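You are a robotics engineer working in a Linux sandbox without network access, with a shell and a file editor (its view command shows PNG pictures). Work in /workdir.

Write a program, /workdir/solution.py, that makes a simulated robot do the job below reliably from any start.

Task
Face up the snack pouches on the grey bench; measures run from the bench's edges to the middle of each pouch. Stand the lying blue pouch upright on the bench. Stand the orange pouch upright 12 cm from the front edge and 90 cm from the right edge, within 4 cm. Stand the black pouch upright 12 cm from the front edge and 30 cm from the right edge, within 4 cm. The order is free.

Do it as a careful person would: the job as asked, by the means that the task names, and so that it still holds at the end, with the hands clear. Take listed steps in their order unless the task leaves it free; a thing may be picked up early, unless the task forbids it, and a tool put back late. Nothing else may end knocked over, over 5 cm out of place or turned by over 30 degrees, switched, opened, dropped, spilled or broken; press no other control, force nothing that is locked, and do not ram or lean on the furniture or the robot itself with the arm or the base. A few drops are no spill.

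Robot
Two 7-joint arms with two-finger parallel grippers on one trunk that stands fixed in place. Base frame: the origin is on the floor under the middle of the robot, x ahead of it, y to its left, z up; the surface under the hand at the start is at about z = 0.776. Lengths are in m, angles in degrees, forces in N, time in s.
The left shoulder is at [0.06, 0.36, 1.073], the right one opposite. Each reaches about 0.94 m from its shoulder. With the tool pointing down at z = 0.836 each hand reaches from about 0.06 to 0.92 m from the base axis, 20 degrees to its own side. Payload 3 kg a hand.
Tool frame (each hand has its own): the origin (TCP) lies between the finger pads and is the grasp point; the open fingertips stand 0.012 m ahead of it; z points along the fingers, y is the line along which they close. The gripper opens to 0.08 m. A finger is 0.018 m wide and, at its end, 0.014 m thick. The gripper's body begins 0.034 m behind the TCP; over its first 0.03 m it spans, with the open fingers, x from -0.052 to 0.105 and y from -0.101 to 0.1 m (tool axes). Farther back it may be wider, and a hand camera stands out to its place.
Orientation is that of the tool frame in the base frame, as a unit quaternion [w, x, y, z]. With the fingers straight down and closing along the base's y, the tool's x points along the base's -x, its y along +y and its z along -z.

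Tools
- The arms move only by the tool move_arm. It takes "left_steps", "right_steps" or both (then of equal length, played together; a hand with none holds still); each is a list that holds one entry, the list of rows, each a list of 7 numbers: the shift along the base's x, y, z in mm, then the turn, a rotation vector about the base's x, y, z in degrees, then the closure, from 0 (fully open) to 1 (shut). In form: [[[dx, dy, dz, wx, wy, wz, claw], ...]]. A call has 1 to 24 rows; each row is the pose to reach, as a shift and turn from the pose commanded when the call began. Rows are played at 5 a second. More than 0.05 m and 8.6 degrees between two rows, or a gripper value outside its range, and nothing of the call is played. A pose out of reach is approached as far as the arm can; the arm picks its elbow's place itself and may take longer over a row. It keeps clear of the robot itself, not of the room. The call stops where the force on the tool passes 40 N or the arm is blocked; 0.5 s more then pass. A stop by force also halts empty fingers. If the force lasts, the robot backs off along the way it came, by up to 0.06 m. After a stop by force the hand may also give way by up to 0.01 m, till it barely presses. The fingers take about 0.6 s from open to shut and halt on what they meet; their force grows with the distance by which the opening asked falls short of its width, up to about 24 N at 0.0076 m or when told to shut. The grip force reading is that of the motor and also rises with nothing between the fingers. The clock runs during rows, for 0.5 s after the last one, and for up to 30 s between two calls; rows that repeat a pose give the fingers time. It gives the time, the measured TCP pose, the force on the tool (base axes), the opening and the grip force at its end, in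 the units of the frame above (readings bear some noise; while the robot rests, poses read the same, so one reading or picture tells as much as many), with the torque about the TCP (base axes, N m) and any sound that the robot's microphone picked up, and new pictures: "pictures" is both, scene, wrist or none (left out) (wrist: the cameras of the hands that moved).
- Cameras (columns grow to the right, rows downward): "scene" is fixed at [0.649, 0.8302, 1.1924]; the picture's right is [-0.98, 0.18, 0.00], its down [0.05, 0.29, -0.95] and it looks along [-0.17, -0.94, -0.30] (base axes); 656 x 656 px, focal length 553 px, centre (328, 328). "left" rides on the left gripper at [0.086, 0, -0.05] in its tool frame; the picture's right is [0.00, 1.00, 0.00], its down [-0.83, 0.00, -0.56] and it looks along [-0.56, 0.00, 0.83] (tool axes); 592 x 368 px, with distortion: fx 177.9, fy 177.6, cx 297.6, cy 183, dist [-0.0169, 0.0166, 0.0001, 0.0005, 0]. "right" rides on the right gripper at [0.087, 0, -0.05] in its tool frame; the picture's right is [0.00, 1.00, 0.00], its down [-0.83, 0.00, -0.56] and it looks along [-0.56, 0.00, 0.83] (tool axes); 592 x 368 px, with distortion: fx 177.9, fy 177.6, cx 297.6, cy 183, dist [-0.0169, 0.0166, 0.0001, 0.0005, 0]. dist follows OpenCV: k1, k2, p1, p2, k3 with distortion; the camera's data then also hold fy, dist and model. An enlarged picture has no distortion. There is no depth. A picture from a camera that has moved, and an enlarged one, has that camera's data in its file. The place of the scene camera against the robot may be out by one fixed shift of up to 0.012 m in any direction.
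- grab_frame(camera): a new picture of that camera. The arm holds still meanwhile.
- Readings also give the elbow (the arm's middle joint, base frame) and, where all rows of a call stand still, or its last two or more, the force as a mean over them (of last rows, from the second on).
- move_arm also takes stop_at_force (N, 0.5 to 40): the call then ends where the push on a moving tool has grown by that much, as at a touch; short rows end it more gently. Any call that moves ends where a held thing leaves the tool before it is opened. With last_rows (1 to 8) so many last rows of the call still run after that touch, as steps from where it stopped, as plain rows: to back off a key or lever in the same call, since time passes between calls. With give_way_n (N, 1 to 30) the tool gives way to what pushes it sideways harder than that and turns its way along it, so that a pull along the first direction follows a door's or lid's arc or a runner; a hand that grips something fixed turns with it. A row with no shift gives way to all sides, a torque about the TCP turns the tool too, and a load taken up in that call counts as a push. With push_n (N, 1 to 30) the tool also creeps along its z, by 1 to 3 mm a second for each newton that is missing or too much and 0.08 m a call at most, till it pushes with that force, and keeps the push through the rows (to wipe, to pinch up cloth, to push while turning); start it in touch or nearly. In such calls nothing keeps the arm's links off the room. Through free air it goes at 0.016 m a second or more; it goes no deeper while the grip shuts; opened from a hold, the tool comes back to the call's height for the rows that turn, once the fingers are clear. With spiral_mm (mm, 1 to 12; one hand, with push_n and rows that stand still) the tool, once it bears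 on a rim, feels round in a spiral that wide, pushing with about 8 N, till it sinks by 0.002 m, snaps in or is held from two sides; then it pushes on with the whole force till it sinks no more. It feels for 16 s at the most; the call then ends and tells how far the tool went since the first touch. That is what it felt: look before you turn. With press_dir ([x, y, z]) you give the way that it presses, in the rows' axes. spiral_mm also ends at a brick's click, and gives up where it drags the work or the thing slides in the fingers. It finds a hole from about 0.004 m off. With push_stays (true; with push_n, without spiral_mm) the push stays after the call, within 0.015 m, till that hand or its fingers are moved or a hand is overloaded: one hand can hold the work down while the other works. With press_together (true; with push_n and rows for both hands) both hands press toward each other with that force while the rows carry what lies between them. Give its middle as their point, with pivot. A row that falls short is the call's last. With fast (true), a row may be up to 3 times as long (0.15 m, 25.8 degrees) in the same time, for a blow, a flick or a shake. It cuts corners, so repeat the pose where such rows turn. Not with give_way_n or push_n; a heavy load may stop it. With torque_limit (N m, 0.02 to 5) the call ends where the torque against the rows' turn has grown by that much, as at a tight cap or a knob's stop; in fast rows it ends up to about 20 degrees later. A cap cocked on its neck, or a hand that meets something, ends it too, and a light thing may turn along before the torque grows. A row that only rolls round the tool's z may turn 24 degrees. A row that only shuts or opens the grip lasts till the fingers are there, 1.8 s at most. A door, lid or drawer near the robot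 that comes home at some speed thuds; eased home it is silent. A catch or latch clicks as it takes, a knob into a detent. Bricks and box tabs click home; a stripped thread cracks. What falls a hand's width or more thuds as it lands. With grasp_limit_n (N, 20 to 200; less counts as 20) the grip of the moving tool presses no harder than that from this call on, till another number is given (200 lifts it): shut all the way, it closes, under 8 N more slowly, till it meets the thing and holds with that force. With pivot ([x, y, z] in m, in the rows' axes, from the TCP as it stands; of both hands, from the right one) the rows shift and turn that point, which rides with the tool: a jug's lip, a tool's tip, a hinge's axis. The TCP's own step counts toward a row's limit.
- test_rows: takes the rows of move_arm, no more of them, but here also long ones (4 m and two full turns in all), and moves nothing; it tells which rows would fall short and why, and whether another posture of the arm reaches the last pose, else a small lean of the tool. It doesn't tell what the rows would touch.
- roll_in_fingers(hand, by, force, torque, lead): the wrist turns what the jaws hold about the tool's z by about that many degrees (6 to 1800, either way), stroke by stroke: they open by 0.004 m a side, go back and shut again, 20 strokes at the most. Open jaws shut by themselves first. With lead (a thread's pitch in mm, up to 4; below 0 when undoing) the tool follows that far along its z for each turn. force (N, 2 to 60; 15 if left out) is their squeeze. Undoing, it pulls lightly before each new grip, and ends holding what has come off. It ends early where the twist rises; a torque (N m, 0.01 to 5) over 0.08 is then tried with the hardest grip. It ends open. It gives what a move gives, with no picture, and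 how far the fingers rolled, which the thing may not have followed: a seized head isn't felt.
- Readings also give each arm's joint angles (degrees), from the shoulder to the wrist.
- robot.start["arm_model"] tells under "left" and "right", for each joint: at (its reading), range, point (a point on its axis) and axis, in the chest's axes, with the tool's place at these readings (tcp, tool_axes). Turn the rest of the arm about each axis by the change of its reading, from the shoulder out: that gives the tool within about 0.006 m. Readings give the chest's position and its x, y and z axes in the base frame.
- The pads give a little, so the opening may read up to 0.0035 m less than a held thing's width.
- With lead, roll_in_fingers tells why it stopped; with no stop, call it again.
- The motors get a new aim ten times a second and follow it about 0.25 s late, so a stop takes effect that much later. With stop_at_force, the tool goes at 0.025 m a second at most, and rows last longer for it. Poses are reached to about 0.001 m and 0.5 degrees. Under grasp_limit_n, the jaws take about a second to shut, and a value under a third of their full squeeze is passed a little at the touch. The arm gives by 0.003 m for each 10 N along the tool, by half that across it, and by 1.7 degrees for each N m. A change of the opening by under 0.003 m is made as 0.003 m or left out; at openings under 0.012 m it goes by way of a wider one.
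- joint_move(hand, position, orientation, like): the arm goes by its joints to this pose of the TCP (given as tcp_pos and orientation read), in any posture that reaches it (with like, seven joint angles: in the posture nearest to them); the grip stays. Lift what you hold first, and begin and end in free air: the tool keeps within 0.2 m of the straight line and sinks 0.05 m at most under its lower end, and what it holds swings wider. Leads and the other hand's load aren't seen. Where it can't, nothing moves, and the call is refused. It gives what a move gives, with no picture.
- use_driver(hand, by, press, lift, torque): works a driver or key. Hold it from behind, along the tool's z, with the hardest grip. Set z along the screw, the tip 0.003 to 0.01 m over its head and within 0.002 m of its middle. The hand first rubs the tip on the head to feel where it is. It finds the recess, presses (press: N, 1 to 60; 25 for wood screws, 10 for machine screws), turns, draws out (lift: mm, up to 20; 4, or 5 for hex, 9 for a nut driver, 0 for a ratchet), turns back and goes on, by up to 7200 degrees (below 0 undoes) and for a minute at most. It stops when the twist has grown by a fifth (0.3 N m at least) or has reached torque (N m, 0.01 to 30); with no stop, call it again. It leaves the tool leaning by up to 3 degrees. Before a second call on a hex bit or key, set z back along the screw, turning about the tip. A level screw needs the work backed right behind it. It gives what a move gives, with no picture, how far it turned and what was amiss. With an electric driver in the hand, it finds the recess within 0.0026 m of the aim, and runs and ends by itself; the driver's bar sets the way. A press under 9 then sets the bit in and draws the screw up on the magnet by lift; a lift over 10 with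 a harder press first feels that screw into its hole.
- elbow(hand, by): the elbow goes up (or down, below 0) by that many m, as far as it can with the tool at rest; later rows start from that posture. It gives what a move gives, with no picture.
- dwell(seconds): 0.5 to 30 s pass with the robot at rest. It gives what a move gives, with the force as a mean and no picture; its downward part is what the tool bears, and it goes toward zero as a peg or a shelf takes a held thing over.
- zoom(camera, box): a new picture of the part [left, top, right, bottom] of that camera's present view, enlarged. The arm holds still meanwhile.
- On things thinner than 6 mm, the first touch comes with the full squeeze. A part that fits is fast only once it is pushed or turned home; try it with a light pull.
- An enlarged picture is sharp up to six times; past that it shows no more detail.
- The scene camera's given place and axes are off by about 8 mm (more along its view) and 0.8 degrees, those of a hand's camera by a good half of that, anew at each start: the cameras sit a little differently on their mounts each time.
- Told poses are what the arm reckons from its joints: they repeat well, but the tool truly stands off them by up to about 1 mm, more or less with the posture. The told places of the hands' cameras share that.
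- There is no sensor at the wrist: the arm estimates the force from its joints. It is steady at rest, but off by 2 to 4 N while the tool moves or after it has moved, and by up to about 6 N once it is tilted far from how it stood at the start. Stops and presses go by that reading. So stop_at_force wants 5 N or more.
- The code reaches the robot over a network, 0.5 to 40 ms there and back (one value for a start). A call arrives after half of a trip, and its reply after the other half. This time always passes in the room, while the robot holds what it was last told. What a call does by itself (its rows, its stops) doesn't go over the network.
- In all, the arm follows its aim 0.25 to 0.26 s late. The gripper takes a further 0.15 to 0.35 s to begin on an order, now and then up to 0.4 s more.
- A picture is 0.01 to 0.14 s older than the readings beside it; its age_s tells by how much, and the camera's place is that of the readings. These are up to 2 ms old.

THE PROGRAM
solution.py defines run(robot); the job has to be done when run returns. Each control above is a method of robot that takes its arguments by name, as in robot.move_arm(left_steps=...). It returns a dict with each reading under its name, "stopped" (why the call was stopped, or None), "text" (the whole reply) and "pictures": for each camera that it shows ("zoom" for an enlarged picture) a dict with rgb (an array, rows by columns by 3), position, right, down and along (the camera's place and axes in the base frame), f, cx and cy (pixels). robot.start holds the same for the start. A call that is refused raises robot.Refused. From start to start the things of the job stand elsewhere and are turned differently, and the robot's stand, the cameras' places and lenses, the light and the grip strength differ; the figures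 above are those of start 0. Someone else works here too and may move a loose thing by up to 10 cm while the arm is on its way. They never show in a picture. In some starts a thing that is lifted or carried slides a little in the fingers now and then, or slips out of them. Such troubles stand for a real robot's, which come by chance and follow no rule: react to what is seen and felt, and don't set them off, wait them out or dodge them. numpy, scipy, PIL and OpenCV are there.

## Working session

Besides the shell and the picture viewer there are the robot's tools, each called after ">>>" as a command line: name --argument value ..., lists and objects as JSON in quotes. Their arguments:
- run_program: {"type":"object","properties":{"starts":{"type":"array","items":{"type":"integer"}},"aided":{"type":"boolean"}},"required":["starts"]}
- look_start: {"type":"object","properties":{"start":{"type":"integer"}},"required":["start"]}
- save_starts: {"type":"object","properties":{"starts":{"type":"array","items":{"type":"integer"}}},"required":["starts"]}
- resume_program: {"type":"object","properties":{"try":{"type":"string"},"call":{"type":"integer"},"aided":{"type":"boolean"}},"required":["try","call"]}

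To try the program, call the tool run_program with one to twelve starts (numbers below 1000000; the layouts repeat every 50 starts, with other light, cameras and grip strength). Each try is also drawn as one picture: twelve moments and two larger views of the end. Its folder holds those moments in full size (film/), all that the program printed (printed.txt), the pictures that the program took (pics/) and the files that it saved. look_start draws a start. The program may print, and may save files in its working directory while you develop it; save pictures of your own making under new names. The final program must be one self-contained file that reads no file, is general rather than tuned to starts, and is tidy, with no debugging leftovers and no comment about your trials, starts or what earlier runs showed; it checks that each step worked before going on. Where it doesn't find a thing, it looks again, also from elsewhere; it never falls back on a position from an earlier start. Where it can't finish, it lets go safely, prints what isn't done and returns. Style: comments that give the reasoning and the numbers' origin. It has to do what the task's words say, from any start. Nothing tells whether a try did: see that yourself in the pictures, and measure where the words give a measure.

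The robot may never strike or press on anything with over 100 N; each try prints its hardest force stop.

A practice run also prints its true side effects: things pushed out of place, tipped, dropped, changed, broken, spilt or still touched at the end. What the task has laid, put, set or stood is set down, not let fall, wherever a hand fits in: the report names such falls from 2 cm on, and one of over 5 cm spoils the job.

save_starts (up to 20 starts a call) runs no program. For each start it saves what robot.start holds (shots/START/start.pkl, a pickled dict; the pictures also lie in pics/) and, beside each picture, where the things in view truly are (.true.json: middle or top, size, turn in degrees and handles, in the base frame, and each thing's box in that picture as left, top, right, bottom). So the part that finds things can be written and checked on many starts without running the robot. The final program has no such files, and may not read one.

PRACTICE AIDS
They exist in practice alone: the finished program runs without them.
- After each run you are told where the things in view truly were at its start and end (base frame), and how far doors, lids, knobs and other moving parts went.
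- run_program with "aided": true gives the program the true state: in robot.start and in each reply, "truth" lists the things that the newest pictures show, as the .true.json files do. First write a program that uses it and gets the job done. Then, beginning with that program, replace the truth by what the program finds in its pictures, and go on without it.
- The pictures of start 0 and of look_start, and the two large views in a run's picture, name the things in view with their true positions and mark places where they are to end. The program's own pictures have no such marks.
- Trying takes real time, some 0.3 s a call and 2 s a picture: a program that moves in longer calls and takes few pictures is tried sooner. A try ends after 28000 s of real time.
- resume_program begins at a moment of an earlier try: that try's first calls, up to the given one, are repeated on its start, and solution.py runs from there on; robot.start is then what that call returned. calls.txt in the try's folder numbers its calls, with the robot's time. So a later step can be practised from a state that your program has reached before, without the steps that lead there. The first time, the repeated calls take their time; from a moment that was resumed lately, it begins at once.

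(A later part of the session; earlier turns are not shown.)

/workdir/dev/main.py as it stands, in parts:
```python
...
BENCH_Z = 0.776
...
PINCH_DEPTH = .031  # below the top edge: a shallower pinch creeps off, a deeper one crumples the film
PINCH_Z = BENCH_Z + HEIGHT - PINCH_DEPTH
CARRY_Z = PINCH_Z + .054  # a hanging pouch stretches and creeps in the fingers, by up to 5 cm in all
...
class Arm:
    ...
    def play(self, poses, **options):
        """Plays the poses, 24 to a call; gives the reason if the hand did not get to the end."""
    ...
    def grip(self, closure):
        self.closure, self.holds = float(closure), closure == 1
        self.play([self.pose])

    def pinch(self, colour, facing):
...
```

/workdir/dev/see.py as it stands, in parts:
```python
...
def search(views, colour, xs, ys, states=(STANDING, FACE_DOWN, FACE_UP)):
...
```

```bash
cd /workdir && grep -l grasp_limit runs/*/solution.py dev/*.py; cat > dev/grips.py <<'P'
import sys,re,glob
for d in sys.argv[1:]:
    L=open(d+'/events.txt').read().split('\n')
    i=0
    while i<len(L):
        if '> pinch' in L[i]:
            rows=[];j=i+1; rel=None; end=None; mode='carry'
            col=None
            for k in range(i,-1,-1):
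                m=re.search(r"next_plan \('\w+', '(\w+)'",L[k])
                if m: col=m.group(1);break
            key={'blue':'aloo','orange':'ratl','black':'pudi',None:'aloo'}[col]
            post=[]
            while j<len(L) and '> survey' not in L[j]:
                if '> let_go' in L[j]: rel=len(rows)
                m=re.search(r'\[([^\]]*)\] F \[([^\]]*)\] w ([\d.]+) ([\d.]+)',L[j])
                t=re.search(key+r' \[([^\]]*)\] top ([\d.]+)',L[j])
                if m and t: rows.append((eval(m.group(1)),eval(m.group(2)),float(m.group(3)),float(m.group(4)),eval(t.group(1)),float(t.group(2)),'left the tool' in L[j]))
                j+=1
            if rel:
                h=rows[:rel]; p=rows[rel:]
                x0=h[-1][4][0]
                print(d[5:].ljust(12),(col or '').ljust(6),'sq',h[0][3],'w',' '.join(str(int(round(r[2]*1e4))) for r in h).ljust(42),'rel z',h[-1][0][2],'mid',h[-1][4][2],'top',h[-1][5],'|',' '.join(f"{(r[4][0]-x0)*1e3:.0f}/{r[5]:.3f}" for r in p[:3]),'SLIP' if any(r[6] for r in h) else '')
            i=j
        i+=1
P
python3 dev/grips.py runs/020_* runs/021_* runs/022_* | sort -k2,2 -k4,4n
```

```text
runs/010_start2/solution.py
runs/010_start8/solution.py
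dev/e7.py
020_start1          sq 32.6 w 12 5 2 0 0 0 0 0 0 0                       rel z 1.047 mid 0.92 top 1.073 | 0/1.074 -23/1.051 -4/1.057 
020_start4          sq 32.8 w 15 18 16 16 16 16 16 16                    rel z 1.056 mid 0.918 top 1.066 | -5/1.059 -14/1.056 -11/1.057 
020_start6          sq 25.6 w 19 17 17 19 12 12 12                       rel z 1.061 mid 0.919 top 1.069 | -7/1.059 -17/1.054 -10/1.057 
020_start7          sq 33.9 w 16 16 14 11 10 11 11 11 10 11              rel z 1.046 mid 0.916 top 1.063 | -9/1.057 -5/1.058 -8/1.057 
022_start1          sq 33.4 w 14 11 12 0 0 0 0 0 0 0 0                   rel z 1.048 mid 0.814 top 0.852 | 0/0.852 0/0.852 0/0.852 
022_start3          sq 28.8 w 14 4 11 7 7 7 7 7 7 7 7 7 7 7              rel z 1.032 mid 0.814 top 0.852 | 0/0.852 0/0.852 0/0.852 
022_start4          sq 33.5 w 14 0 16 16 15 15 15 15 16 15 16 11         rel z 1.036 mid 0.916 top 1.061 | -2/1.061 -17/1.055 -12/1.057 
020_start10         sq 31.3 w 15 0 0 0 0 0 0 0                           rel z 1.056 mid 0.918 top 1.063 | 1/1.064 10/1.065 31/1.110 
020_start12         sq 40.8 w 15 15 15 15 15 15 15 15                    rel z 1.055 mid 0.917 top 1.068 | -16/1.055 -11/1.056 -9/1.057 
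020_start14         sq 30.0 w 15 15 15 7 7 9 10 10                       rel z 1.056 mid 0.918 top 1.062 | -7/1.059 -10/1.056 -9/1.056 
020_start15         sq 28.3 w 13 16 13 12 12 16 16 16 16 15 11           rel z 1.041 mid 0.917 top 1.062 | -13/1.059 -9/1.058 -10/1.057 
020_start16         sq 25.9 w 17 15 16 18 16 16 16 17 17 18              rel z 1.046 mid 0.918 top 1.066 | -17/1.060 -17/1.056 -16/1.057 
022_start14         sq 30.4 w 10 14 9 7 9 9 9 9 9 9                      rel z 1.057 mid 0.814 top 0.852 | 0/0.852 0/0.852 0/0.852 
022_start25         sq 43.2 w 12 0 0 0 0 0 0                             rel z 1.062 mid 0.92 top 1.07 | 0/1.068 -58/1.041 -201/0.848 
022_start26         sq 26.8 w 18 16 16 12 12 12 12 12 12 12 8 0 0 11     rel z 1.037 mid 0.814 top 0.852 | 0/0.852 0/0.852 0/0.852 
022_start28         sq 41.2 w 12 15 9 9 9 6 9 9 9 6 6 6 9 6 3            rel z 1.028 mid 0.814 top 0.852 | 0/0.852 0/0.852 0/0.852 
022_start2   black  sq 21.7 w 17 18 17 18 18 15 17 15 15 14 15 15 15     rel z 1.037 mid 0.917 top 1.061 | -4/1.059 -6/1.059 -6/1.059 
021_start0   black  sq 24.1 w 15 15 15 11 11 11 11 11 11 11 11 11 11 11 11 15 rel z 1.026 mid 0.917 top 1.061 | -5/1.059 -5/1.058 -5/1.058 
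021_start3   black  sq 28.8 w 14 18 14 18 7 4 11 11 11 11 14 14 11       rel z 1.037 mid 0.917 top 1.06 | -4/1.059 -4/1.059 -4/1.058 
022_start4   black  sq 32.7 w 14 12 0 0 0 0 0 0 0 0 0 0 0                rel z 1.042 mid 0.918 top 1.062 | -3/1.061 -6/1.059 -5/1.059 
021_start7   black  sq 33.8 w 14 14 10 10 10 10 9 9 9 9 9 9 9 8 0        rel z 1.032 mid 0.916 top 1.059 | -4/1.060 -7/1.059 -6/1.059 
022_start7   black  sq 33.9 w 11 0 0 0 0 0 0 0 0 0 0 0 0                 rel z 1.043 mid 0.917 top 1.063 | -2/1.063 -4/1.059 -4/1.059 
022_start1   black  sq 34.9 w 14 15 9 11 11 9 14 14 17 16 16 14          rel z 1.042 mid 0.919 top 1.071 | -5/1.059 -4/1.059 -4/1.059 
022_start2   blue   sq 22.1 w 18 15 18 17 17 17 15 15 17 15 17 15 15     rel z 1.03 mid 0.925 top 1.064 | -3/1.053 -29/1.054 -173/0.848 
022_start2   blue   sq 22.2 w 18 17 17 18 18 17 17 17 18                 rel z 1.051 mid 0.916 top 1.064 | -9/1.058 -10/1.058 -12/1.058 
021_start0   blue   sq 23.4 w 19 19 19 19 15 15 19 19                    rel z 1.056 mid 0.918 top 1.064 | -13/1.058 -18/1.055 -10/1.058 
022_start6   blue   sq 26.0 w 17 17 19 19 19 19 19 19 19                 rel z 1.051 mid 0.918 top 1.062 | -14/1.058 -10/1.058 -12/1.057 
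021_start3   blue   sq 28.8 w 18 11 11 11 11 11 11 14 14                 rel z 1.053 mid 0.917 top 1.061 | -4/1.060 -14/1.056 -11/1.057 
022_start3   blue   sq 29.5 w 14 14 11 11 11 11 11 18                    rel z 1.056 mid 0.918 top 1.063 | -8/1.058 -11/1.057 -12/1.056 
021_start7   blue   sq 33.7 w 10 0 0 0 0 0 0 0 1                         rel z 1.053 mid 0.917 top 1.063 | -3/1.061 -8/1.058 -11/1.057 
022_start1   blue   sq 34.9 w 17 17 16 15 15 14 14 14 15 15              rel z 1.047 mid 0.917 top 1.063 | -15/1.056 -11/1.057 -10/1.057 
021_start0   orange sq 23.7 w 15 15 19 15 15 15 15 15 15 11 11 11        rel z 1.044 mid 0.918 top 1.063 | -1/1.059 0/1.059 0/1.059 
022_start6   orange sq 26.2 w 17 17 14 14 14 12 12 12 12 12 12 12 12 14  rel z 1.032 mid 0.917 top 1.06 | -1/1.059 0/1.059 -1/1.059 
021_start3   orange sq 28.6 w 14 14 11 7 7 7 11 7 7 11 14 14 14 14 14    rel z 1.027 mid 0.916 top 1.059 | 2/1.059 1/1.059 1/1.059 
022_start3   orange sq 28.7 w 14 14 14 18 11 11 14 14 14 14 7 7          rel z 1.043 mid 0.918 top 1.065 | -3/1.059 0/1.059 -1/1.059 
022_start4   orange sq 33.1 w 14 0 0 0 0 0 0 0 0 0 0 0                   rel z 1.043 mid 0.917 top 1.062 | 2/1.062 0/1.059 1/1.059 
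021_start7   orange sq 34.6 w 14 11 16 10 11 11 11 11 11 11 12 14 15 11  rel z 1.032 mid 0.916 top 1.062 | -1/1.059 -1/1.059 -1/1.058 
021_start24  black  sq 20.9 w 17 0 0 0 0 0 0 0 0 0 0 0                   rel z 1.044 mid 0.917 top 1.062 | -2/1.060 -3/1.058 -3/1.058 
021_start24  black  sq 21.0 w 15 19 11 2 2 6 13 8 2 8 8                  rel z 1.052 mid 0.921 top 1.072 | -3/1.060 -9/1.059 -48/1.062 
021_start11  black  sq 27.5 w 8 15 17 11 11 11 11 11 11 11 11            rel z 1.047 mid 0.918 top 1.066 | 0/1.060 -3/1.058 -3/1.059 
022_start26  black  sq 27.5 w 16 12 11 11 11 11 11 11 11 11 11 11 11     rel z 1.036 mid 0.917 top 1.06 | -3/1.059 -6/1.058 -6/1.058 
022_start27  black  sq 28.9 w 16 16 12 12 10 12 12 12 14 14 16 16 16 16  rel z 1.033 mid 0.918 top 1.062 | -6/1.058 -5/1.058 -5/1.059 
021_start19  black  sq 33.3 w 14 8 0 0 0 0 0 0 0 0 0 0                   rel z 1.042 mid 0.917 top 1.061 | 2/1.062 -5/1.059 -5/1.059 
021_start21  black  sq 33.7 w 16 16 10 10 10 10 10 10 10 10 10 10 6 10   rel z 1.032 mid 0.916 top 1.064 | -1/1.060 -5/1.059 -4/1.059 
021_start20  black  sq 34.8 w 15 0 0 0 0 0 0 0 0 0 0 0 0 0               rel z 1.022 mid 0.912 top 1.028 | -4/1.031 -7/1.033 -7/1.034 SLIP
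021_start20  black  sq 34.9 w 19 15 0 0 0 0 0 0 0 0 0 0 0 0 0            rel z 1.022 mid 0.915 top 1.036 | -4/1.035 -14/1.030 -1/1.040 SLIP
021_start20  black  sq 35.3 w 19 8 8 8 0 8 8 8 8 8                       rel z 1.057 mid 0.917 top 1.06 | -10/1.036 -8/1.040 -9/1.041 
021_start18  black  sq 35.9 w 13 13 10 10 6 6 6 3 3 6                    rel z 1.053 mid 0.917 top 1.064 | -3/1.060 -4/1.059 -4/1.059 
021_start17  black  sq 36.1 w 17 17 10 0 0 0 0 0 0 0 0 0                 rel z 1.043 mid 0.917 top 1.066 | -2/1.067 -4/1.058 -3/1.058 
021_start23  black  sq 40.0 w 12 16 12 12 12 8 12 12 12 12 8 12 12 12 12 rel z 1.031 mid 0.917 top 1.063 | -3/1.060 -5/1.059 -5/1.059 
022_start28  black  sq 41.3 w 12 12 9 9 9 9 9 9 9 9 9 9 9 6              rel z 1.032 mid 0.918 top 1.062 | -7/1.059 -7/1.058 -6/1.059 
022_start25  black  sq 41.9 w 16 16 12 8 8 8 8 12 8 12 12 12 8 8         rel z 1.033 mid 0.917 top 1.062 | -7/1.059 -5/1.059 -5/1.059 
021_start22  black  sq 43.7 w 11 15 8 0 0 0 0 0 0 0 0 0 0 0 0 0          rel z 1.028 mid 0.915 top 1.06 | 5/1.064 -6/1.059 -2/1.059 
021_start24  blue   sq 20.7 w 15 19 19 17 19 17 17 19                    rel z 1.054 mid 0.919 top 1.071 | -30/1.051 -13/1.057 -14/1.056 
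022_start26  blue   sq 27.0 w 16 16 16 16 16 16 8 8 11 8 16              rel z 1.04 mid 0.917 top 1.067 | -16/1.059 -15/1.057 -14/1.057 
021_start11  blue   sq 27.5 w 17 11 11 11 11 17 15 17                    rel z 1.057 mid 0.918 top 1.066 | -15/1.056 -18/1.055 -10/1.057 
022_start14  blue   sq 30.1 w 15 17 17 15 15 15 15 17                    rel z 1.055 mid 0.918 top 1.065 | -4/1.060 -18/1.055 -12/1.057 
021_start19  blue   sq 32.2 w 14 8 8 8 8 5 8 11                          rel z 1.057 mid 0.918 top 1.065 | -4/1.059 -11/1.057 -10/1.058 
022_start13  blue   sq 34.2 w 13 16 10 10 10 10 10 10 10 10              rel z 1.045 mid 0.917 top 1.062 | -9/1.058 -10/1.057 -10/1.057 
021_start21  blue   sq 34.3 w 13 13 10 10 10 0 0 0                       rel z 1.055 mid 0.917 top 1.064 | 0/1.065 11/1.066 29/1.110 
021_start20  blue   sq 34.5 w 15 15 11 11 11 11 11 11 15                 rel z 1.051 mid 0.917 top 1.061 | -2/1.059 -13/1.055 -8/1.057 
021_start17  blue   sq 35.7 w 13 17 17 17 10 13 17 17 17 17              rel z 1.046 mid 0.917 top 1.062 | -5/1.058 -9/1.058 -10/1.058 
021_start18  blue   sq 36.0 w 16 16 16 16 16 16 16 16                    rel z 1.058 mid 0.919 top 1.071 | -11/1.061 -13/1.057 -14/1.057 
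021_start23  blue   sq 39.8 w 16 16 20 20 20 20 16                       rel z 1.061 mid 0.92 top 1.067 | -12/1.060 -14/1.058 -14/1.057 
022_start28  blue   sq 41.1 w 15 3 0 0 0 0                               rel z 1.065 mid 0.917 top 1.059 | -3/1.057 -3/1.057 -4/1.056 SLIP
021_start22  blue   sq 43.0 w 9 9 0 0 1 0 0 0 0 0 0                      rel z 1.041 mid 0.917 top 1.06 | 2/1.060 -8/1.058 -12/1.056 
022_start25  blue   sq 43.0 w 4 0 0 0 0 0 0 0 0 0                        rel z 1.047 mid 0.917 top 1.065 | -11/1.057 -8/1.058 -11/1.056 
021_start24  orange sq 21.5 w 17 17 17 17 17 11 8 17 6 2 8 4             rel z 1.042 mid 0.918 top 1.062 | -1/1.060 -1/1.059 -1/1.059 
021_start11  orange sq 27.5 w 15 17 11 15 11 17 17 17 17 17              rel z 1.052 mid 0.917 top 1.065 | -2/1.061 -1/1.059 -1/1.059 
022_start14  orange sq 29.6 w 12 15 15 17 15 15 15 15 17 15              rel z 1.052 mid 0.917 top 1.063 | 0/1.060 0/1.059 0/1.059 
021_start19  orange sq 32.9 w 16 16 16 8 0 0 0 0 0 0 0 0 0 0             rel z 1.038 mid 0.916 top 1.062 | -2/1.062 -1/1.059 0/1.059 
021_start21  orange sq 34.2 w 13 13 13 10 10 10 6 10 16 16 13 13 10 13   rel z 1.033 mid 0.916 top 1.062 | -1/1.059 -1/1.059 -1/1.059 
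021_start20  orange sq 35.0 w 15 11 11 11 11 0 0 0 0 0 0 0 0             rel z 1.038 mid 0.916 top 1.058 | -2/1.059 3/1.059 1/1.059 
021_start18  orange sq 35.8 w 13 13 13 10 10 10 13 10 13 13 13 13 13     rel z 1.037 mid 0.917 top 1.061 | -1/1.059 -1/1.059 -1/1.059 
021_start17  orange sq 36.2 w 13 13 13 13 13 13 13 13 13 13 13 13        rel z 1.042 mid 0.918 top 1.063 | -1/1.059 0/1.059 0/1.059 
021_start23  orange sq 39.8 w 16 8 0 0 0 0 0 0 0 0 0 0                   rel z 1.042 mid 0.917 top 1.064 | 2/1.062 -2/1.060 -1/1.059 
022_start13  orange sq 41.3 w 13 13 13 13 13 13 10 10 3 10 10 10         rel z 1.042 mid 0.919 top 1.062 | -1/1.060 2/1.059 1/1.059 
022_start25  orange sq 42.5 w 16 16 12 8 12 12 12 12 12 12 12 12 4 0 0   rel z 1.026 mid 0.916 top 1.063 | 0/1.060 1/1.059 1/1.059 
021_start22  orange sq 42.9 w 13 13 13 8 9 11 11 11 13 13 13             rel z 1.047 mid 0.92 top 1.066 | -1/1.060 -1/1.059 -1/1.059 
```

```bash
cd /workdir && cat dev/e7.py | tail -50; cat runs/010_start2/printed.txt | cut -c1-200 | head -60
```

```text
def run(robot):
    b=B(robot); Z=.776
    b.go('left',[0.45,0.33,1.25],DOWN); b.go('right',[0.45,-0.33,1.25],DOWN)
    xe=thing(robot.start,'aloo')['centre'][0]-.199
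    for h,name,sg in(('left','ratlami',-1),('right','pudina',1)):
        t=thing(b.snap(h),name); c=np.array(t['centre'])
        a=(t['yaw']+180+90)%180-90
        R=rz(a)*DOWN
        b.go(h,[c[0],c[1],1.12],R); b.snap(h)
        for k,(depth,lim) in enumerate(((.030,200),(.036,200),(.044,200),(.036,200),(.030,20),(.036,20),(.044,20),(.030,200))):
            t=thing(b.last,name); c=np.array(t['centre'])
            P=np.array([c[0],c[1],1.059-depth])
            b.go(h,[c[0],c[1],1.09],g=.3)
            b.go(h,P,g=.3,step=.02); t0=b.last['t']
            b.go(h,g=1,grasp_limit_n=lim); l=b.last
            s=f"{name} d {depth} lim {lim} shut {l['t']-t0:.1f}s w {l[h+'_width']} f {l[h+'_grip_force']} Fz {l[h+'_ft_force'][2]} |"
            if k in(1,2): b.snap(h,f'{depth} shut')
            G=np.array([xe+(.15 if k%2==0 else .3),c[1],1.085])
            for way in([([P[0],P[1],1.085],None,None)],[(G,None,None)],[(None,None,None)]*8):
                b.path(h,way,step=.015); l=b.last; t=thing(l,name)
                s+=f" ({(t.get('top_z',0)-l[h+'_tcp_pos'][2])*1e3:.0f},{(l[h+'_tcp_pos'][2]-t['centre'][2])*1e3:.0f} w{l[h+'_width']*1e3:.1f} f{l[h+'_grip_force']:.0f} F{l[h+'_ft_force'][2]})"
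            b.path(h,[([G[0],G[1],1.04],None,None)],step=.01); l=b.last
            s+=f" down F{l[h+'_ft_force'][2]}"
            b.go(h,g=.3); b.go(h,[G[0],G[1],1.09],step=.02); t=thing(b.last,name)
            print(s,np.round((np.array(t['centre'])-G)*1e3)[:2],t.get('top_z'))
        b.go(h,[0.45,-sg*0.33,1.25],DOWN)
    b.snap('left');b.snap('right');b.snap('scene')
ratlami d 0.03 lim 200 shut 1.5s w 0.0015 f 21.7 Fz -0.3 | (24,120 w1.5 f22 F-4.3) (20,127 w1.5 f22 F-3.0) (21,126 w0.6 f22 F-4.1) down F-0.8 [8. 1.] 1.059
ratlami d 0.036 lim 200 shut 1.3s w 0.0017 f 22.7 Fz 0.9 | (34,111 w1.5 f22 F-4.9) (34,111 w2.0 f22 F-2.9) (35,111 w1.8 f22 F-3.1) down F-3.1 [-4. -2.] 1.059
ratlami d 0.044 lim 200 shut 1.7s w 0.002 f 22.0 Fz 2.0 | (36,111 w1.7 f22 F-3.6) (38,110 w1.8 f22 F-5.2) (36,111 w1.8 f22 F-5.3) down F-4.8 [-6. -2.] 1.059
ratlami d 0.036 lim 200 shut 1.7s w 0.0018 f 22.4 Fz 1.7 | (32,115 w1.8 f22 F-3.7) (20,125 w1.7 f22 F-3.8) (22,125 w1.7 f22 F-4.0) down F-1.8 [ 3. -1.] 1.059
ratlami d 0.03 lim 20 shut 1.3s w 0.0015 f 21.4 Fz 1.4 | (19,125 w1.3 f22 F-3.1) (22,123 w1.0 f23 F-3.1) (21,125 w1.5 f22 F-3.8) down F-2.9 [5. 0.] 1.058
ratlami d 0.036 lim 20 shut 1.4s w 0.0017 f 21.7 Fz 1.3 | (12,136 w1.5 f22 F-3.4) (7,140 w1.7 f22 F-4.9) (6,145 w1.7 f22 F-4.4) down F2.0 [-7.  1.] 1.059
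ratlami d 0.044 lim 20 shut 2.3s w 0.0018 f 22.0 Fz -0.4 | (17,125 w0.8 f21 F-4.3) (20,130 w0.7 f24 F-4.5) (17,128 w1.5 f22 F-4.5) down F-1.6 [-8.  2.] 1.059
ratlami d 0.03 lim 200 shut 1.5s w 0.0015 f 21.3 Fz -0.2 | (19,129 w1.3 f21 F-3.9) (18,131 w1.5 f22 F-1.9) (17,132 w0.0 f18 F-1.8) down F0.1 [0. 0.] 1.059
pudina d 0.03 lim 200 shut 1.3s w 0.0015 f 21.8 Fz 0.9 | (23,121 w1.7 f22 F-3.6) (29,119 w1.3 f22 F-3.0) (25,120 w1.3 f22 F-2.2) down F-1.6 [-4. -9.] 1.059
pudina d 0.036 lim 200 shut 1.3s w 0.0018 f 22.0 Fz 1.5 | (14,135 w0.0 f25 F-4.2) (14,135 w0.0 f25 F-3.3) (14,137 w0.0 f21 F-3.8) down F2.5 [21.  0.] 1.059
pudina d 0.044 lim 200 shut 2.0s w 0.0017 f 21.7 Fz 1.1 | (47,100 w1.8 f22 F-3.8) (34,110 w1.8 f21 F-2.3) (34,111 w1.8 f23 F-2.7) down F-2.2 [ 7. -6.] 1.058
pudina d 0.036 lim 200 shut 1.4s w 0.0018 f 21.5 Fz 0.5 | (13,135 w1.3 f22 F-3.6) (15,134 w1.3 f22 F-2.4) (16,133 w1.3 f22 F-3.5) down F1.7 [ 2. -3.] 1.058
pudina d 0.03 lim 20 shut 1.4s w 0.0015 f 22.1 Fz 2.2 | (21,124 w1.7 f22 F-3.5) (28,120 w1.7 f22 F-3.0) (26,120 w1.8 f22 F-3.2) down F-1.5 [-5. -6.] 1.058
pudina d 0.036 lim 20 shut 1.6s w 0.0018 f 21.8 Fz 0.6 | (38,113 w1.7 f22 F-3.2) (23,126 w1.7 f22 F-2.9) (20,126 w1.7 f22 F-2.6) down F-0.9 [ 1. -7.] 1.06
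pudina d 0.044 lim 20 shut 1.6s w 0.002 f 22.0 Fz 2.4 | (39,109 w2.0 f22 F-3.3) (36,111 w1.5 f22 F-3.0) (36,112 w1.5 f22 F-2.7) down F-2.6 [ 11. -34.] 1.094
pudina d 0.03 lim 200 shut 1.3s w 0.0 f 16.7 Fz 0.5 | (-27,168 w0.0 f17 F0.7) (-27,168 w0.0 f17 F2.0) (-27,168 w0.0 f17 F1.5) down F1.1 [-134.  -23.] 1.058
```

```bash
cd /workdir && cat runs/010_start8/printed.txt | cut -c1-200 | head -20; python3 - <<'P'
s=open('/workdir/dev/main.py').read()
s=s.replace('''        self.closure, self.holds = float(closure), closure == 1
        self.play([self.pose])
''','''        self.closure, self.holds = float(closure), closure == 1
        self.play([self.pose], grasp_limit_n=SQUEEZE)
''')
s=s.replace('''PINCH_Z = BENCH_Z''','''SQUEEZE = 22  # enough for a pouch; from 30 N on the film works itself around the pads and stays hooked
PINCH_Z = BENCH_Z''')
open('/workdir/dev/main.py','w').write(s)
P
cat dev/main.py dev/debug.py > solution.py
```

```text
ratlami d 0.03 lim 200 shut 1.5s w 0.0012 f 39.6 Fz -0.1 | (20,125 w1.2 f40 F-4.0) (18,127 w1.7 f40 F-2.7) (19,126 w1.4 f39 F-2.8) down F-2.3 [-10.   1.] 1.059
ratlami d 0.036 lim 200 shut 1.5s w 0.0014 f 40.0 Fz -0.9 | (17,131 w1.0 f40 F-3.4) (8,143 w1.0 f40 F-1.5) (8,147 w0.5 f42 F-1.4) down F1.6 [ 8. -1.] 1.059
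ratlami d 0.044 lim 200 shut 1.5s w 0.0017 f 40.4 Fz 1.2 | (34,111 w1.7 f40 F-3.1) (21,124 w1.2 f40 F-3.8) (17,126 w1.0 f40 F-2.8) down F0.6 [-1. -4.] 1.059
ratlami d 0.036 lim 200 shut 1.3s w 0.0014 f 39.4 Fz 0.3 | (32,112 w1.7 f41 F-2.9) (35,114 w1.4 f41 F-2.9) (32,115 w1.4 f40 F-3.5) down F-4.5 [10. -4.] 1.059
ratlami d 0.03 lim 20 shut 3.0s w 0.0017 f 21.6 Fz 0.7 | (21,126 w1.2 f21 F-4.4) (21,125 w1.7 f22 F-3.5) (23,123 w1.7 f22 F-3.2) down F-2.9 [-2. -2.] 1.058
ratlami d 0.036 lim 20 shut 3.1s w 0.0017 f 20.9 Fz 2.3 | (29,114 w1.9 f21 F-1.8) (29,115 w1.9 f21 F-3.9) (29,116 w1.7 f22 F-3.9) down F-2.0 [-2.  0.] 1.059
ratlami d 0.044 lim 20 shut 3.8s w 0.001 f 40.2 Fz 1.3 | (34,112 w1.4 f19 F-3.7) (37,109 w0.7 f39 F-2.9) (37,108 w1.0 f40 F-3.0) down F-3.4 [-11.  -2.] 1.059
ratlami d 0.03 lim 200 shut 1.3s w 0.0012 f 39.6 Fz 0.9 | (19,127 w1.2 f40 F-4.4) (17,130 w0.7 f40 F-0.6) (17,130 w1.0 f40 F-0.7) down F-0.4 [ 7. -1.] 1.059
pudina d 0.03 lim 200 shut 1.1s w 0.0012 f 39.7 Fz 0.2 | (20,126 w1.2 f40 F-4.7) (20,123 w1.0 f40 F-4.9) (23,123 w1.0 f40 F-4.5) down F-2.2 [1. 8.] 1.059
pudina d 0.036 lim 200 shut 1.5s w 0.0017 f 39.1 Fz -0.1 | (29,115 w0.7 f44 F-4.0) (33,117 w1.4 f40 F-5.0) (29,117 w1.4 f40 F-4.9) down F-3.4 [-4.  7.] 1.059
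pudina d 0.044 lim 200 shut 1.5s w 0.001 f 39.9 Fz 1.5 | (31,115 w1.4 f40 F-4.2) (20,126 w1.0 f40 F-3.2) (19,127 w1.2 f40 F-4.1) down F-1.8 [2. 7.] 1.058
pudina d 0.036 lim 200 shut 1.3s w 0.0017 f 36.4 Fz 1.2 | (32,114 w1.7 f37 F-4.3) (32,118 w1.4 f36 F-4.1) (30,117 w1.4 f36 F-4.2) down F-4.2 [8. 4.] 1.058
pudina d 0.03 lim 20 shut 3.1s w 0.0014 f 21.2 Fz 0.3 | (23,122 w1.4 f22 F-3.4) (23,121 w1.2 f21 F-4.0) (23,122 w1.2 f21 F-4.3) down F-3.2 [15. 33.] 1.095
pudina d 0.036 lim 20 shut 3.1s w 0.0 f 2.1 Fz 0.4 | (-27,168 w0.0 f2 F-0.4) (-27,168 w0.0 f2 F0.0) (-27,168 w0.0 f2 F0.1) down F0.2 [-141.  -18.] 1.058
pudina d 0.044 lim 20 shut 3.9s w 0.0019 f 20.6 Fz -0.5 | (31,115 w1.7 f20 F-4.1) (31,116 w1.7 f19 F-4.7) (28,117 w1.4 f19 F-4.6) down F-4.2 [10. 55.] 1.056
pudina d 0.03 lim 200 shut 1.6s w 0.0 f 30.9 Fz -0.2 | (-27,168 w0.0 f31 F0.3) (-27,168 w0.0 f32 F0.2) (-27,168 w0.0 f31 F0.3) down F-0.2 [-143.    9.] 1.058
```

>>> run_program --starts '[25,22,28,21,1,10,12,23,20,17,19,4]' --aided true

```text
start 25: the program ran to its end; ended at 151 s after 95 calls; force stops 0; side effects: none; picture: runs/023_start25/film.png
truly, at the start (base frame, m): aloo sev pouch middle [0.599, 0.03, 0.814], turned -90.0 degrees; filling bench top [0.8, 0.31, 0.776], turned -90.0 degrees; ratlami sev pouch middle [0.681, 0.208, 0.917], turned -11.0 degrees; pudina mix pouch middle [0.778, -0.276, 0.917], turned -38.0 degrees; lid middle [0.725, 0.515, 0.835], turned -88.0 degrees; vanilla round pack middle [0.52, 0.6, 0.798], turned -90.0 degrees; food box middle [0.725, 0.515, 0.806], turned -88.0 degrees
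truly, at the end (base frame, m): aloo sev pouch middle [0.636, 0.044, 0.916]; filling bench top [0.8, 0.31, 0.776], turned -90.0 degrees; ratlami sev pouch middle [0.515, 0.375, 0.917]; pudina mix pouch middle [0.512, -0.222, 0.917]
Done: the orange pouch is standing, 12.1 cm from the front edge and 90.2 cm from the right edge.
Done: the blue pouch is standing, 24.1 cm from the front edge and 57.4 cm from the right edge.
Done: the black pouch is standing, 11.7 cm from the front edge and 31.1 cm from the right edge.

start 22: the program ran to its end; ended at 158 s after 96 calls; force stops 0; side effects: none; picture: runs/023_start22/film.png
truly, at the start (base frame, m): aloo sev pouch middle [0.599, 0.08, 0.814], turned -90.0 degrees; filling bench top [0.8, 0.36, 0.776], turned -90.0 degrees; ratlami sev pouch middle [0.676, 0.255, 0.917], turned -12.0 degrees; pudina mix pouch middle [0.782, -0.169, 0.917], turned 70.0 degrees
truly, at the end (base frame, m): aloo sev pouch middle [0.651, 0.104, 0.916]; filling bench top [0.8, 0.36, 0.776], turned -90.0 degrees; ratlami sev pouch middle [0.52, 0.412, 0.917]; pudina mix pouch middle [0.513, -0.183, 0.917]
Done: the orange pouch is standing, 12.6 cm from the front edge and 89.2 cm from the right edge.
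Done: the blue pouch is standing, 26.0 cm from the front edge and 58.8 cm from the right edge.
Done: the black pouch is standing, 11.9 cm from the front edge and 30.5 cm from the right edge.

start 28: the program ran to its end; ended at 154 s after 93 calls; force stops 0; side effects: none; picture: runs/023_start28/film.png
truly, at the start (base frame, m): aloo sev pouch middle [0.599, 0.03, 0.814], turned -90.0 degrees; filling bench top [0.8, 0.31, 0.776], turned -90.0 degrees; ratlami sev pouch middle [0.749, 0.236, 0.917], turned -30.0 degrees; pudina mix pouch middle [0.771, -0.419, 0.917], turned -87.0 degrees; lid middle [0.725, 0.515, 0.835], turned -88.0 degrees
truly, at the end (base frame, m): aloo sev pouch middle [0.64, 0.014, 0.916]; filling bench top [0.8, 0.31, 0.776], turned -90.0 degrees; ratlami sev pouch middle [0.516, 0.364, 0.917]; pudina mix pouch middle [0.511, -0.231, 0.917]
truly, parts that move: scanner clear key slides from 0 (shut) to 3 (open) mm: -0 at the start, -0 to -0 on the way, -0 at the end; print key slides from 0 (shut) to 3 (open) mm: -0 at the start, -0 to -0 on the way, -0 at the end
Done: the orange pouch is standing, 12.2 cm from the front edge and 90.0 cm from the right edge.
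Done: the blue pouch is standing, 24.7 cm from the front edge and 54.8 cm from the right edge.
Done: the black pouch is standing, 11.9 cm from the front edge and 30.5 cm from the right edge.

start 21: the program ran to its end; ended at 148 s after 88 calls; force stops 0; side effects: none; picture: runs/023_start21/film.png
truly, at the start (base frame, m): aloo sev pouch middle [0.649, 0.08, 0.814], turned -90.0 degrees; ratlami sev pouch middle [0.768, 0.306, 0.917], turned 20.0 degrees; pudina mix pouch middle [0.815, -0.365, 0.917], turned -46.0 degrees; lid middle [0.775, 0.565, 0.835], turned -88.0 degrees; food box middle [0.775, 0.565, 0.806], turned -88.0 degrees
truly, at the end (base frame, m): aloo sev pouch middle [0.698, 0.055, 0.916]; filling bench top [0.85, 0.36, 0.776], turned -90.0 degrees; ratlami sev pouch middle [0.57, 0.413, 0.917]; pudina mix pouch middle [0.561, -0.178, 0.917]
truly, parts that move: print key slides from 0 (shut) to 3 (open) mm: -0 at the start, -0 to -0 on the way, -0 at the end
Done: the orange pouch is standing, 12.8 cm from the front edge and 89.4 cm from the right edge.
Done: the blue pouch is standing, 26.3 cm from the front edge and 53.7 cm from the right edge.
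Done: the black pouch is standing, 12.3 cm from the front edge and 30.3 cm from the right edge.

start 1: the program ran to its end; ended at 187 s after 104 calls; force stops 0; side effects: none; picture: runs/023_start1/film.png
truly, at the start (base frame, m): aloo sev pouch middle [0.649, 0.03, 0.814], turned -90.0 degrees; filling bench top [0.85, 0.31, 0.776], turned -90.0 degrees; ratlami sev pouch middle [0.754, 0.221, 0.917], turned -19.0 degrees; pudina mix pouch middle [0.815, -0.436, 0.917], turned -47.0 degrees
truly, at the end (base frame, m): aloo sev pouch middle [0.701, 0.042, 0.916]; filling bench top [0.85, 0.31, 0.776], turned -90.0 degrees; ratlami sev pouch middle [0.572, 0.36, 0.917]; pudina mix pouch middle [0.571, -0.234, 0.917]
truly, parts that move: scanner clear key slides from 0 (shut) to 3 (open) mm: -0 at the start, -0 to -0 on the way, -0 at the end
Looking again: the black pouch has been moved
Looking again: the black pouch has been moved
Done: the orange pouch is standing, 12.5 cm from the front edge and 88.8 cm from the right edge.
Done: the blue pouch is standing, 25.9 cm from the front edge and 57.0 cm from the right edge.
Done: the black pouch is standing, 13.2 cm from the front edge and 29.6 cm from the right edge.

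start 10: the program ran to its end; ended at 147 s after 93 calls; force stops 0; side effects: none; picture: runs/023_start10/film.png
truly, at the start (base frame, m): aloo sev pouch middle [0.599, 0.08, 0.814], turned -90.0 degrees; ratlami sev pouch middle [0.77, 0.36, 0.917], turned -62.0 degrees; pudina mix pouch middle [0.776, -0.321, 0.917], turned -65.0 degrees; lid middle [0.725, 0.565, 0.835], turned -88.0 degrees; vanilla round pack middle [0.52, 0.65, 0.798], turned -90.0 degrees; food box middle [0.725, 0.565, 0.806], turned -88.0 degrees
truly, at the end (base frame, m): aloo sev pouch middle [0.644, 0.106, 0.916]; filling bench top [0.8, 0.36, 0.776], turned -90.0 degrees; ratlami sev pouch middle [0.513, 0.419, 0.917]; pudina mix pouch middle [0.51, -0.183, 0.917]
truly, parts that move: scanner clear key slides from 0 (shut) to 3 (open) mm: -0 at the start, -0 to -0 on the way, -0 at the end; print key slides from 0 (shut) to 3 (open) mm: -0 at the start, -0 to -0 on the way, -0 at the end; label printer lid turns from 0 (shut) to 105 (open) degrees: -0 at the start, -0 to -0 on the way, -0 at the end
Done: the orange pouch is standing, 11.1 cm from the front edge and 90.4 cm from the right edge.
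Done: the blue pouch is standing, 25.1 cm from the front edge and 58.8 cm from the right edge.
Done: the black pouch is standing, 12.1 cm from the front edge and 29.9 cm from the right edge.

start 12: the program ran to its end; ended at 160 s after 93 calls; force stops 0; side effects: none; picture: runs/023_start12/film.png
truly, at the start (base frame, m): aloo sev pouch middle [0.549, 0.08, 0.814], turned -90.0 degrees; ratlami sev pouch middle [0.682, 0.306, 0.917], turned 88.0 degrees; pudina mix pouch middle [0.72, -0.399, 0.917], turned 100.0 degrees; lid middle [0.675, 0.565, 0.835], turned -88.0 degrees
truly, at the end (base frame, m): aloo sev pouch middle [0.602, 0.082, 0.916]; filling bench top [0.75, 0.36, 0.776], turned -90.0 degrees; ratlami sev pouch middle [0.472, 0.411, 0.917]; pudina mix pouch middle [0.468, -0.195, 0.917]
truly, parts that move: print key slides from 0 (shut) to 3 (open) mm: -0 at the start, -0 to -0 on the way, -0 at the end
Done: the orange pouch is standing, 12.5 cm from the front edge and 90.4 cm from the right edge.
Done: the blue pouch is standing, 25.5 cm from the front edge and 57.7 cm from the right edge.
Done: the black pouch is standing, 12.1 cm from the front edge and 30.5 cm from the right edge.

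start 23: the program ran to its end; ended at 163 s after 99 calls; force stops 0; side effects: none; picture: runs/023_start23/film.png
truly, at the start (base frame, m): aloo sev pouch middle [0.599, 0.03, 0.814], turned -90.0 degrees; filling bench top [0.8, 0.31, 0.776], turned -90.0 degrees; ratlami sev pouch middle [0.751, 0.215, 0.917], turned 168.0 degrees; pudina mix pouch middle [0.78, -0.401, 0.917], turned 70.0 degrees
truly, at the end (base frame, m): aloo sev pouch middle [0.648, 0.062, 0.915]; filling bench top [0.8, 0.31, 0.776], turned -90.0 degrees; ratlami sev pouch middle [0.515, 0.362, 0.917]; pudina mix pouch middle [0.51, -0.24, 0.917]
Done: the orange pouch is standing, 12.1 cm from the front edge and 89.6 cm from the right edge.
Done: the blue pouch is standing, 25.7 cm from the front edge and 59.5 cm from the right edge.
Done: the black pouch is standing, 11.5 cm from the front edge and 29.4 cm from the right edge.

start 20: the program ran to its end; ended at 156 s after 96 calls; force stops 0; side effects: none; picture: runs/023_start20/film.png
truly, at the start (base frame, m): aloo sev pouch middle [0.549, 0.03, 0.814], turned -90.0 degrees; filling bench top [0.75, 0.31, 0.776], turned -90.0 degrees; ratlami sev pouch middle [0.678, 0.197, 0.917], turned 171.0 degrees; pudina mix pouch middle [0.744, -0.378, 0.917], turned -110.0 degrees; lid middle [0.675, 0.515, 0.835], turned -88.0 degrees; food box middle [0.675, 0.515, 0.806], turned -88.0 degrees
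truly, at the end (base frame, m): aloo sev pouch middle [0.604, 0.052, 0.916]; filling bench top [0.75, 0.31, 0.776], turned -90.0 degrees; ratlami sev pouch middle [0.476, 0.364, 0.917]; pudina mix pouch middle [0.47, -0.235, 0.917]
Done: the orange pouch is standing, 13.0 cm from the front edge and 90.4 cm from the right edge.
Done: the blue pouch is standing, 26.1 cm from the front edge and 59.3 cm from the right edge.
Done: the black pouch is standing, 12.6 cm from the front edge and 30.3 cm from the right edge.

start 17: the program ran to its end; ended at 165 s after 105 calls; force stops 0; side effects: none; picture: runs/023_start17/film.png
truly, at the start (base frame, m): aloo sev pouch middle [0.599, -0.02, 0.814], turned -90.0 degrees; filling bench top [0.8, 0.26, 0.776], turned -90.0 degrees; ratlami sev pouch middle [0.67, 0.255, 0.917], turned -16.0 degrees; pudina mix pouch middle [0.794, -0.427, 0.917], turned -41.0 degrees; lid middle [0.725, 0.465, 0.835], turned -88.0 degrees; food box middle [0.725, 0.465, 0.806], turned -88.0 degrees
truly, at the end (base frame, m): aloo sev pouch middle [0.652, 0.024, 0.916]; filling bench top [0.8, 0.26, 0.776], turned -90.0 degrees; ratlami sev pouch middle [0.523, 0.317, 0.917]; pudina mix pouch middle [0.516, -0.283, 0.917]
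truly, parts that move: print key slides from 0 (shut) to 3 (open) mm: -0 at the start, -0 to -0 on the way, -0 at the end; scanner clear key slides from 0 (shut) to 3 (open) mm: -0 at the start, -0 to -0 on the way, -0 at the end
Done: the orange pouch is standing, 12.4 cm from the front edge and 90.4 cm from the right edge.
Done: the blue pouch is standing, 25.9 cm from the front edge and 61.1 cm from the right edge.
Done: the black pouch is standing, 12.6 cm from the front edge and 30.4 cm from the right edge.

start 19: the program ran to its end; ended at 157 s after 99 calls; force stops 0; side effects: none; picture: runs/023_start19/film.png
truly, at the start (base frame, m): aloo sev pouch middle [0.549, 0.03, 0.814], turned -90.0 degrees; filling bench top [0.75, 0.31, 0.776], turned -90.0 degrees; ratlami sev pouch middle [0.632, 0.31, 0.917], turned 34.0 degrees; pudina mix pouch middle [0.73, -0.242, 0.917], turned -177.0 degrees; lid middle [0.675, 0.515, 0.835], turned -88.0 degrees; food box middle [0.675, 0.515, 0.806], turned -88.0 degrees; vanilla round pack middle [0.47, 0.6, 0.798], turned -90.0 degrees
truly, at the end (base frame, m): aloo sev pouch middle [0.596, 0.066, 0.916]; filling bench top [0.75, 0.31, 0.776], turned -90.0 degrees; ratlami sev pouch middle [0.472, 0.383, 0.917]; pudina mix pouch middle [0.464, -0.227, 0.917]
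truly, parts that move: print key slides from 0 (shut) to 3 (open) mm: -0 at the start, -0 to -0 on the way, -0 at the end
Done: the orange pouch is standing, 12.2 cm from the front edge and 91.0 cm from the right edge.
Done: the blue pouch is standing, 24.7 cm from the front edge and 59.7 cm from the right edge.
Done: the black pouch is standing, 11.9 cm from the front edge and 30.5 cm from the right edge.

start 4: the program ran to its end; ended at 159 s after 92 calls; force stops 0; side effects: none; picture: runs/023_start4/film.png
truly, at the start (base frame, m): aloo sev pouch middle [0.549, 0.03, 0.814], turned -90.0 degrees; filling bench top [0.75, 0.31, 0.776], turned -90.0 degrees; ratlami sev pouch middle [0.707, 0.305, 0.917], turned -170.0 degrees; pudina mix pouch middle [0.727, -0.357, 0.917], turned 53.0 degrees; lid middle [0.675, 0.515, 0.835], turned -88.0 degrees; food box middle [0.675, 0.515, 0.806], turned -88.0 degrees; vanilla round pack middle [0.47, 0.6, 0.798], turned -90.0 degrees
truly, at the end (base frame, m): aloo sev pouch middle [0.59, 0.073, 0.916]; filling bench top [0.75, 0.31, 0.776], turned -90.0 degrees; ratlami sev pouch middle [0.469, 0.359, 0.917]; pudina mix pouch middle [0.463, -0.237, 0.917]
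truly, parts that move: print key slides from 0 (shut) to 3 (open) mm: -0 at the start, -0 to -0 on the way, -0 at the end
Done: the orange pouch is standing, 12.1 cm from the front edge and 89.8 cm from the right edge.
Done: the blue pouch is standing, 24.3 cm from the front edge and 61.6 cm from the right edge.
Done: the black pouch is standing, 12.1 cm from the front edge and 30.3 cm from the right edge.
```

```bash
cd /workdir; python3 dev/grips.py runs/023_* | sort -k2,2 -k4,4n
```

```text
023_start1   black  sq 21.1 w 17 17 17 17 17 15 15 15 14 14 14 15        rel z 1.043 mid 0.918 top 1.065 | -3/1.060 -5/1.059 -4/1.059 
023_start4   black  sq 21.1 w 18 16 0 0 0 0 0 0 0 0 0 0 0 0              rel z 1.038 mid 0.917 top 1.061 | -7/1.059 -7/1.059 -6/1.059 
023_start1   blue   sq 20.6 w 18 17 18 16 17 18 17 17                    rel z 1.056 mid 0.918 top 1.066 | -15/1.056 -19/1.054 -10/1.057 
023_start4   blue   sq 33.0 w 15 9 0 7 8 8 0 0 0 0 0                     rel z 1.04 mid 0.917 top 1.063 | -14/1.058 -21/1.055 -17/1.057 
023_start4   orange sq 19.9 w 18 16 13 13 13 13 13 16 18                 rel z 1.058 mid 0.917 top 1.064 | -2/1.060 0/1.059 1/1.059 
023_start1   orange sq 22.3 w 15 13 14 18 17 15 16 16 16 16 16           rel z 1.047 mid 0.919 top 1.07 | 0/1.059 0/1.059 0/1.059 
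023_start10  black  sq 19.7 w 19 19 15 15 15 15 15 15 15 15 15 15 15     rel z 1.037 mid 0.916 top 1.062 | -4/1.060 -6/1.059 -6/1.059 
023_start19  black  sq 20.7 w 16 16 16 14 14 14 14 14 14 14 14 14 14 14 14 rel z 1.026 mid 0.916 top 1.061 | -6/1.059 -7/1.059 -7/1.059 
023_start23  black  sq 20.9 w 16 16 12 16 16 16 16 16 16 16 16 16 16 16 16 16 rel z 1.028 mid 0.917 top 1.062 | -6/1.059 -5/1.059 -5/1.059 
023_start21  black  sq 21.2 w 16 16 16 16 16 16 16 16 16                 rel z 1.058 mid 0.917 top 1.06 | -1/1.060 -6/1.059 -5/1.059 
023_start25  black  sq 21.6 w 16 8 0 0 0 0 0 0 0 0 0 0 0                 rel z 1.038 mid 0.916 top 1.062 | 0/1.060 -2/1.058 -2/1.058 
023_start12  black  sq 21.7 w 15 15 15 15 19 15 15 15 15 15 15 15 15 15 15 15 rel z 1.032 mid 0.917 top 1.063 | -5/1.059 -6/1.059 -5/1.059 
023_start17  black  sq 22.0 w 17 17 17 13 17 10 7 0 0 0 0                rel z 1.048 mid 0.919 top 1.069 | -1/1.068 -2/1.060 -2/1.059 
023_start20  black  sq 22.2 w 15 15 11 11 15 15 11 11 15 11 8 8 8 8 8 15 rel z 1.022 mid 0.916 top 1.06 | -1/1.060 -2/1.061 -5/1.059 
023_start22  black  sq 22.3 w 13 13 16 13 13 16 13 16 16 16 15 16 8 8 8 9 rel z 1.029 mid 0.917 top 1.062 | -9/1.058 -5/1.059 -6/1.059 
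023_start28  black  sq 22.8 w 15 15 12 12 12 12 15 12 15 12 12           rel z 1.047 mid 0.919 top 1.064 | -4/1.059 -6/1.059 -6/1.059 
023_start10  blue   sq 19.1 w 19 19 19 19 19 19 19                       rel z 1.059 mid 0.918 top 1.065 | -8/1.057 -18/1.054 -9/1.057 
023_start23  blue   sq 19.8 w 20 20 16 16 16 16 16 16 16 16 16 16 16     rel z 1.032 mid 0.916 top 1.053 | -5/1.045 -8/1.043 -10/1.043 
023_start19  blue   sq 20.3 w 16 14 16 16 16 16 16 19                    rel z 1.055 mid 0.918 top 1.062 | -10/1.058 -9/1.058 -13/1.057 
023_start28  blue   sq 20.7 w 15 15 15 15 15 15 15 12 12 15 19           rel z 1.043 mid 0.919 top 1.07 | -18/1.058 -27/1.055 -25/1.057 
023_start21  blue   sq 20.8 w 19 19 19 19 19 19 19 16                    rel z 1.057 mid 0.918 top 1.064 | -15/1.057 -21/1.055 -11/1.058 
023_start20  blue   sq 21.3 w 19 15 15 19 19 19 19 15                    rel z 1.054 mid 0.918 top 1.064 | -11/1.058 -13/1.057 -13/1.057 
023_start17  blue   sq 22.4 w 17 17 17 17 17 17 17 17 17                 rel z 1.051 mid 0.917 top 1.063 | -2/1.060 -22/1.052 -10/1.057 
023_start12  blue   sq 40.0 w 15 15 15 15 15 15 15 19                    rel z 1.057 mid 0.918 top 1.064 | -9/1.058 -18/1.055 -10/1.057 
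023_start25  blue   sq 41.3 w 0 0 0 0 0 0 0 0 0                          rel z 1.051 mid 0.917 top 1.064 | 0/1.065 -9/1.059 -13/1.057 
023_start22  blue   sq 43.4 w 13 18 18 18 18 16 16 18 18 16              rel z 1.044 mid 0.916 top 1.064 | -2/1.060 -10/1.057 -9/1.057 
023_start10  orange sq 19.2 w 19 15 15 15 15 15 15 15 15 15 15 15 15 19 15 rel z 1.028 mid 0.917 top 1.059 | -1/1.059 -2/1.059 -2/1.059 
023_start19  orange sq 20.0 w 19 19 16 16 16 16 16 16 16 16 16 14 16     rel z 1.043 mid 0.917 top 1.068 | 2/1.061 2/1.059 2/1.059 
023_start12  orange sq 20.6 w 19 19 19 15 0 0 0 0 0 0 0                  rel z 1.052 mid 0.916 top 1.06 | 0/1.061 1/1.059 0/1.059 
023_start23  orange sq 20.8 w 16 16 8 0 0 0 0 0 0 0 0 0                  rel z 1.043 mid 0.917 top 1.062 | -3/1.063 1/1.060 0/1.059 
023_start20  orange sq 21.4 w 15 15 15 8 8 4 8 8 8 8 8 8 8               rel z 1.037 mid 0.917 top 1.06 | 0/1.059 1/1.059 1/1.059 
023_start21  orange sq 21.5 w 16 16 13 6 6 6 6 16 16 19 16 16 16         rel z 1.038 mid 0.916 top 1.061 | 0/1.060 1/1.059 1/1.059 
023_start22  orange sq 21.7 w 16 16 9 18 16 19 16 13 13 13 13 13         rel z 1.044 mid 0.918 top 1.064 | 0/1.060 0/1.059 0/1.059 
023_start25  orange sq 22.0 w 16 16 16 16 16 16 16 16 16 16 16 16 16 16 16 rel z 1.027 mid 0.917 top 1.059 | -1/1.059 -1/1.059 -1/1.059 
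023_start28  orange sq 22.0 w 15 15 15 0 3 0 0 0 0 0 0 0 0 0             rel z 1.033 mid 0.915 top 1.059 | -1/1.059 1/1.059 -1/1.059 
023_start17  orange sq 22.6 w 17 17 13 17 17 17 17 17 17 17 17 17 17     rel z 1.038 mid 0.917 top 1.062 | 1/1.059 1/1.059 1/1.059 
```

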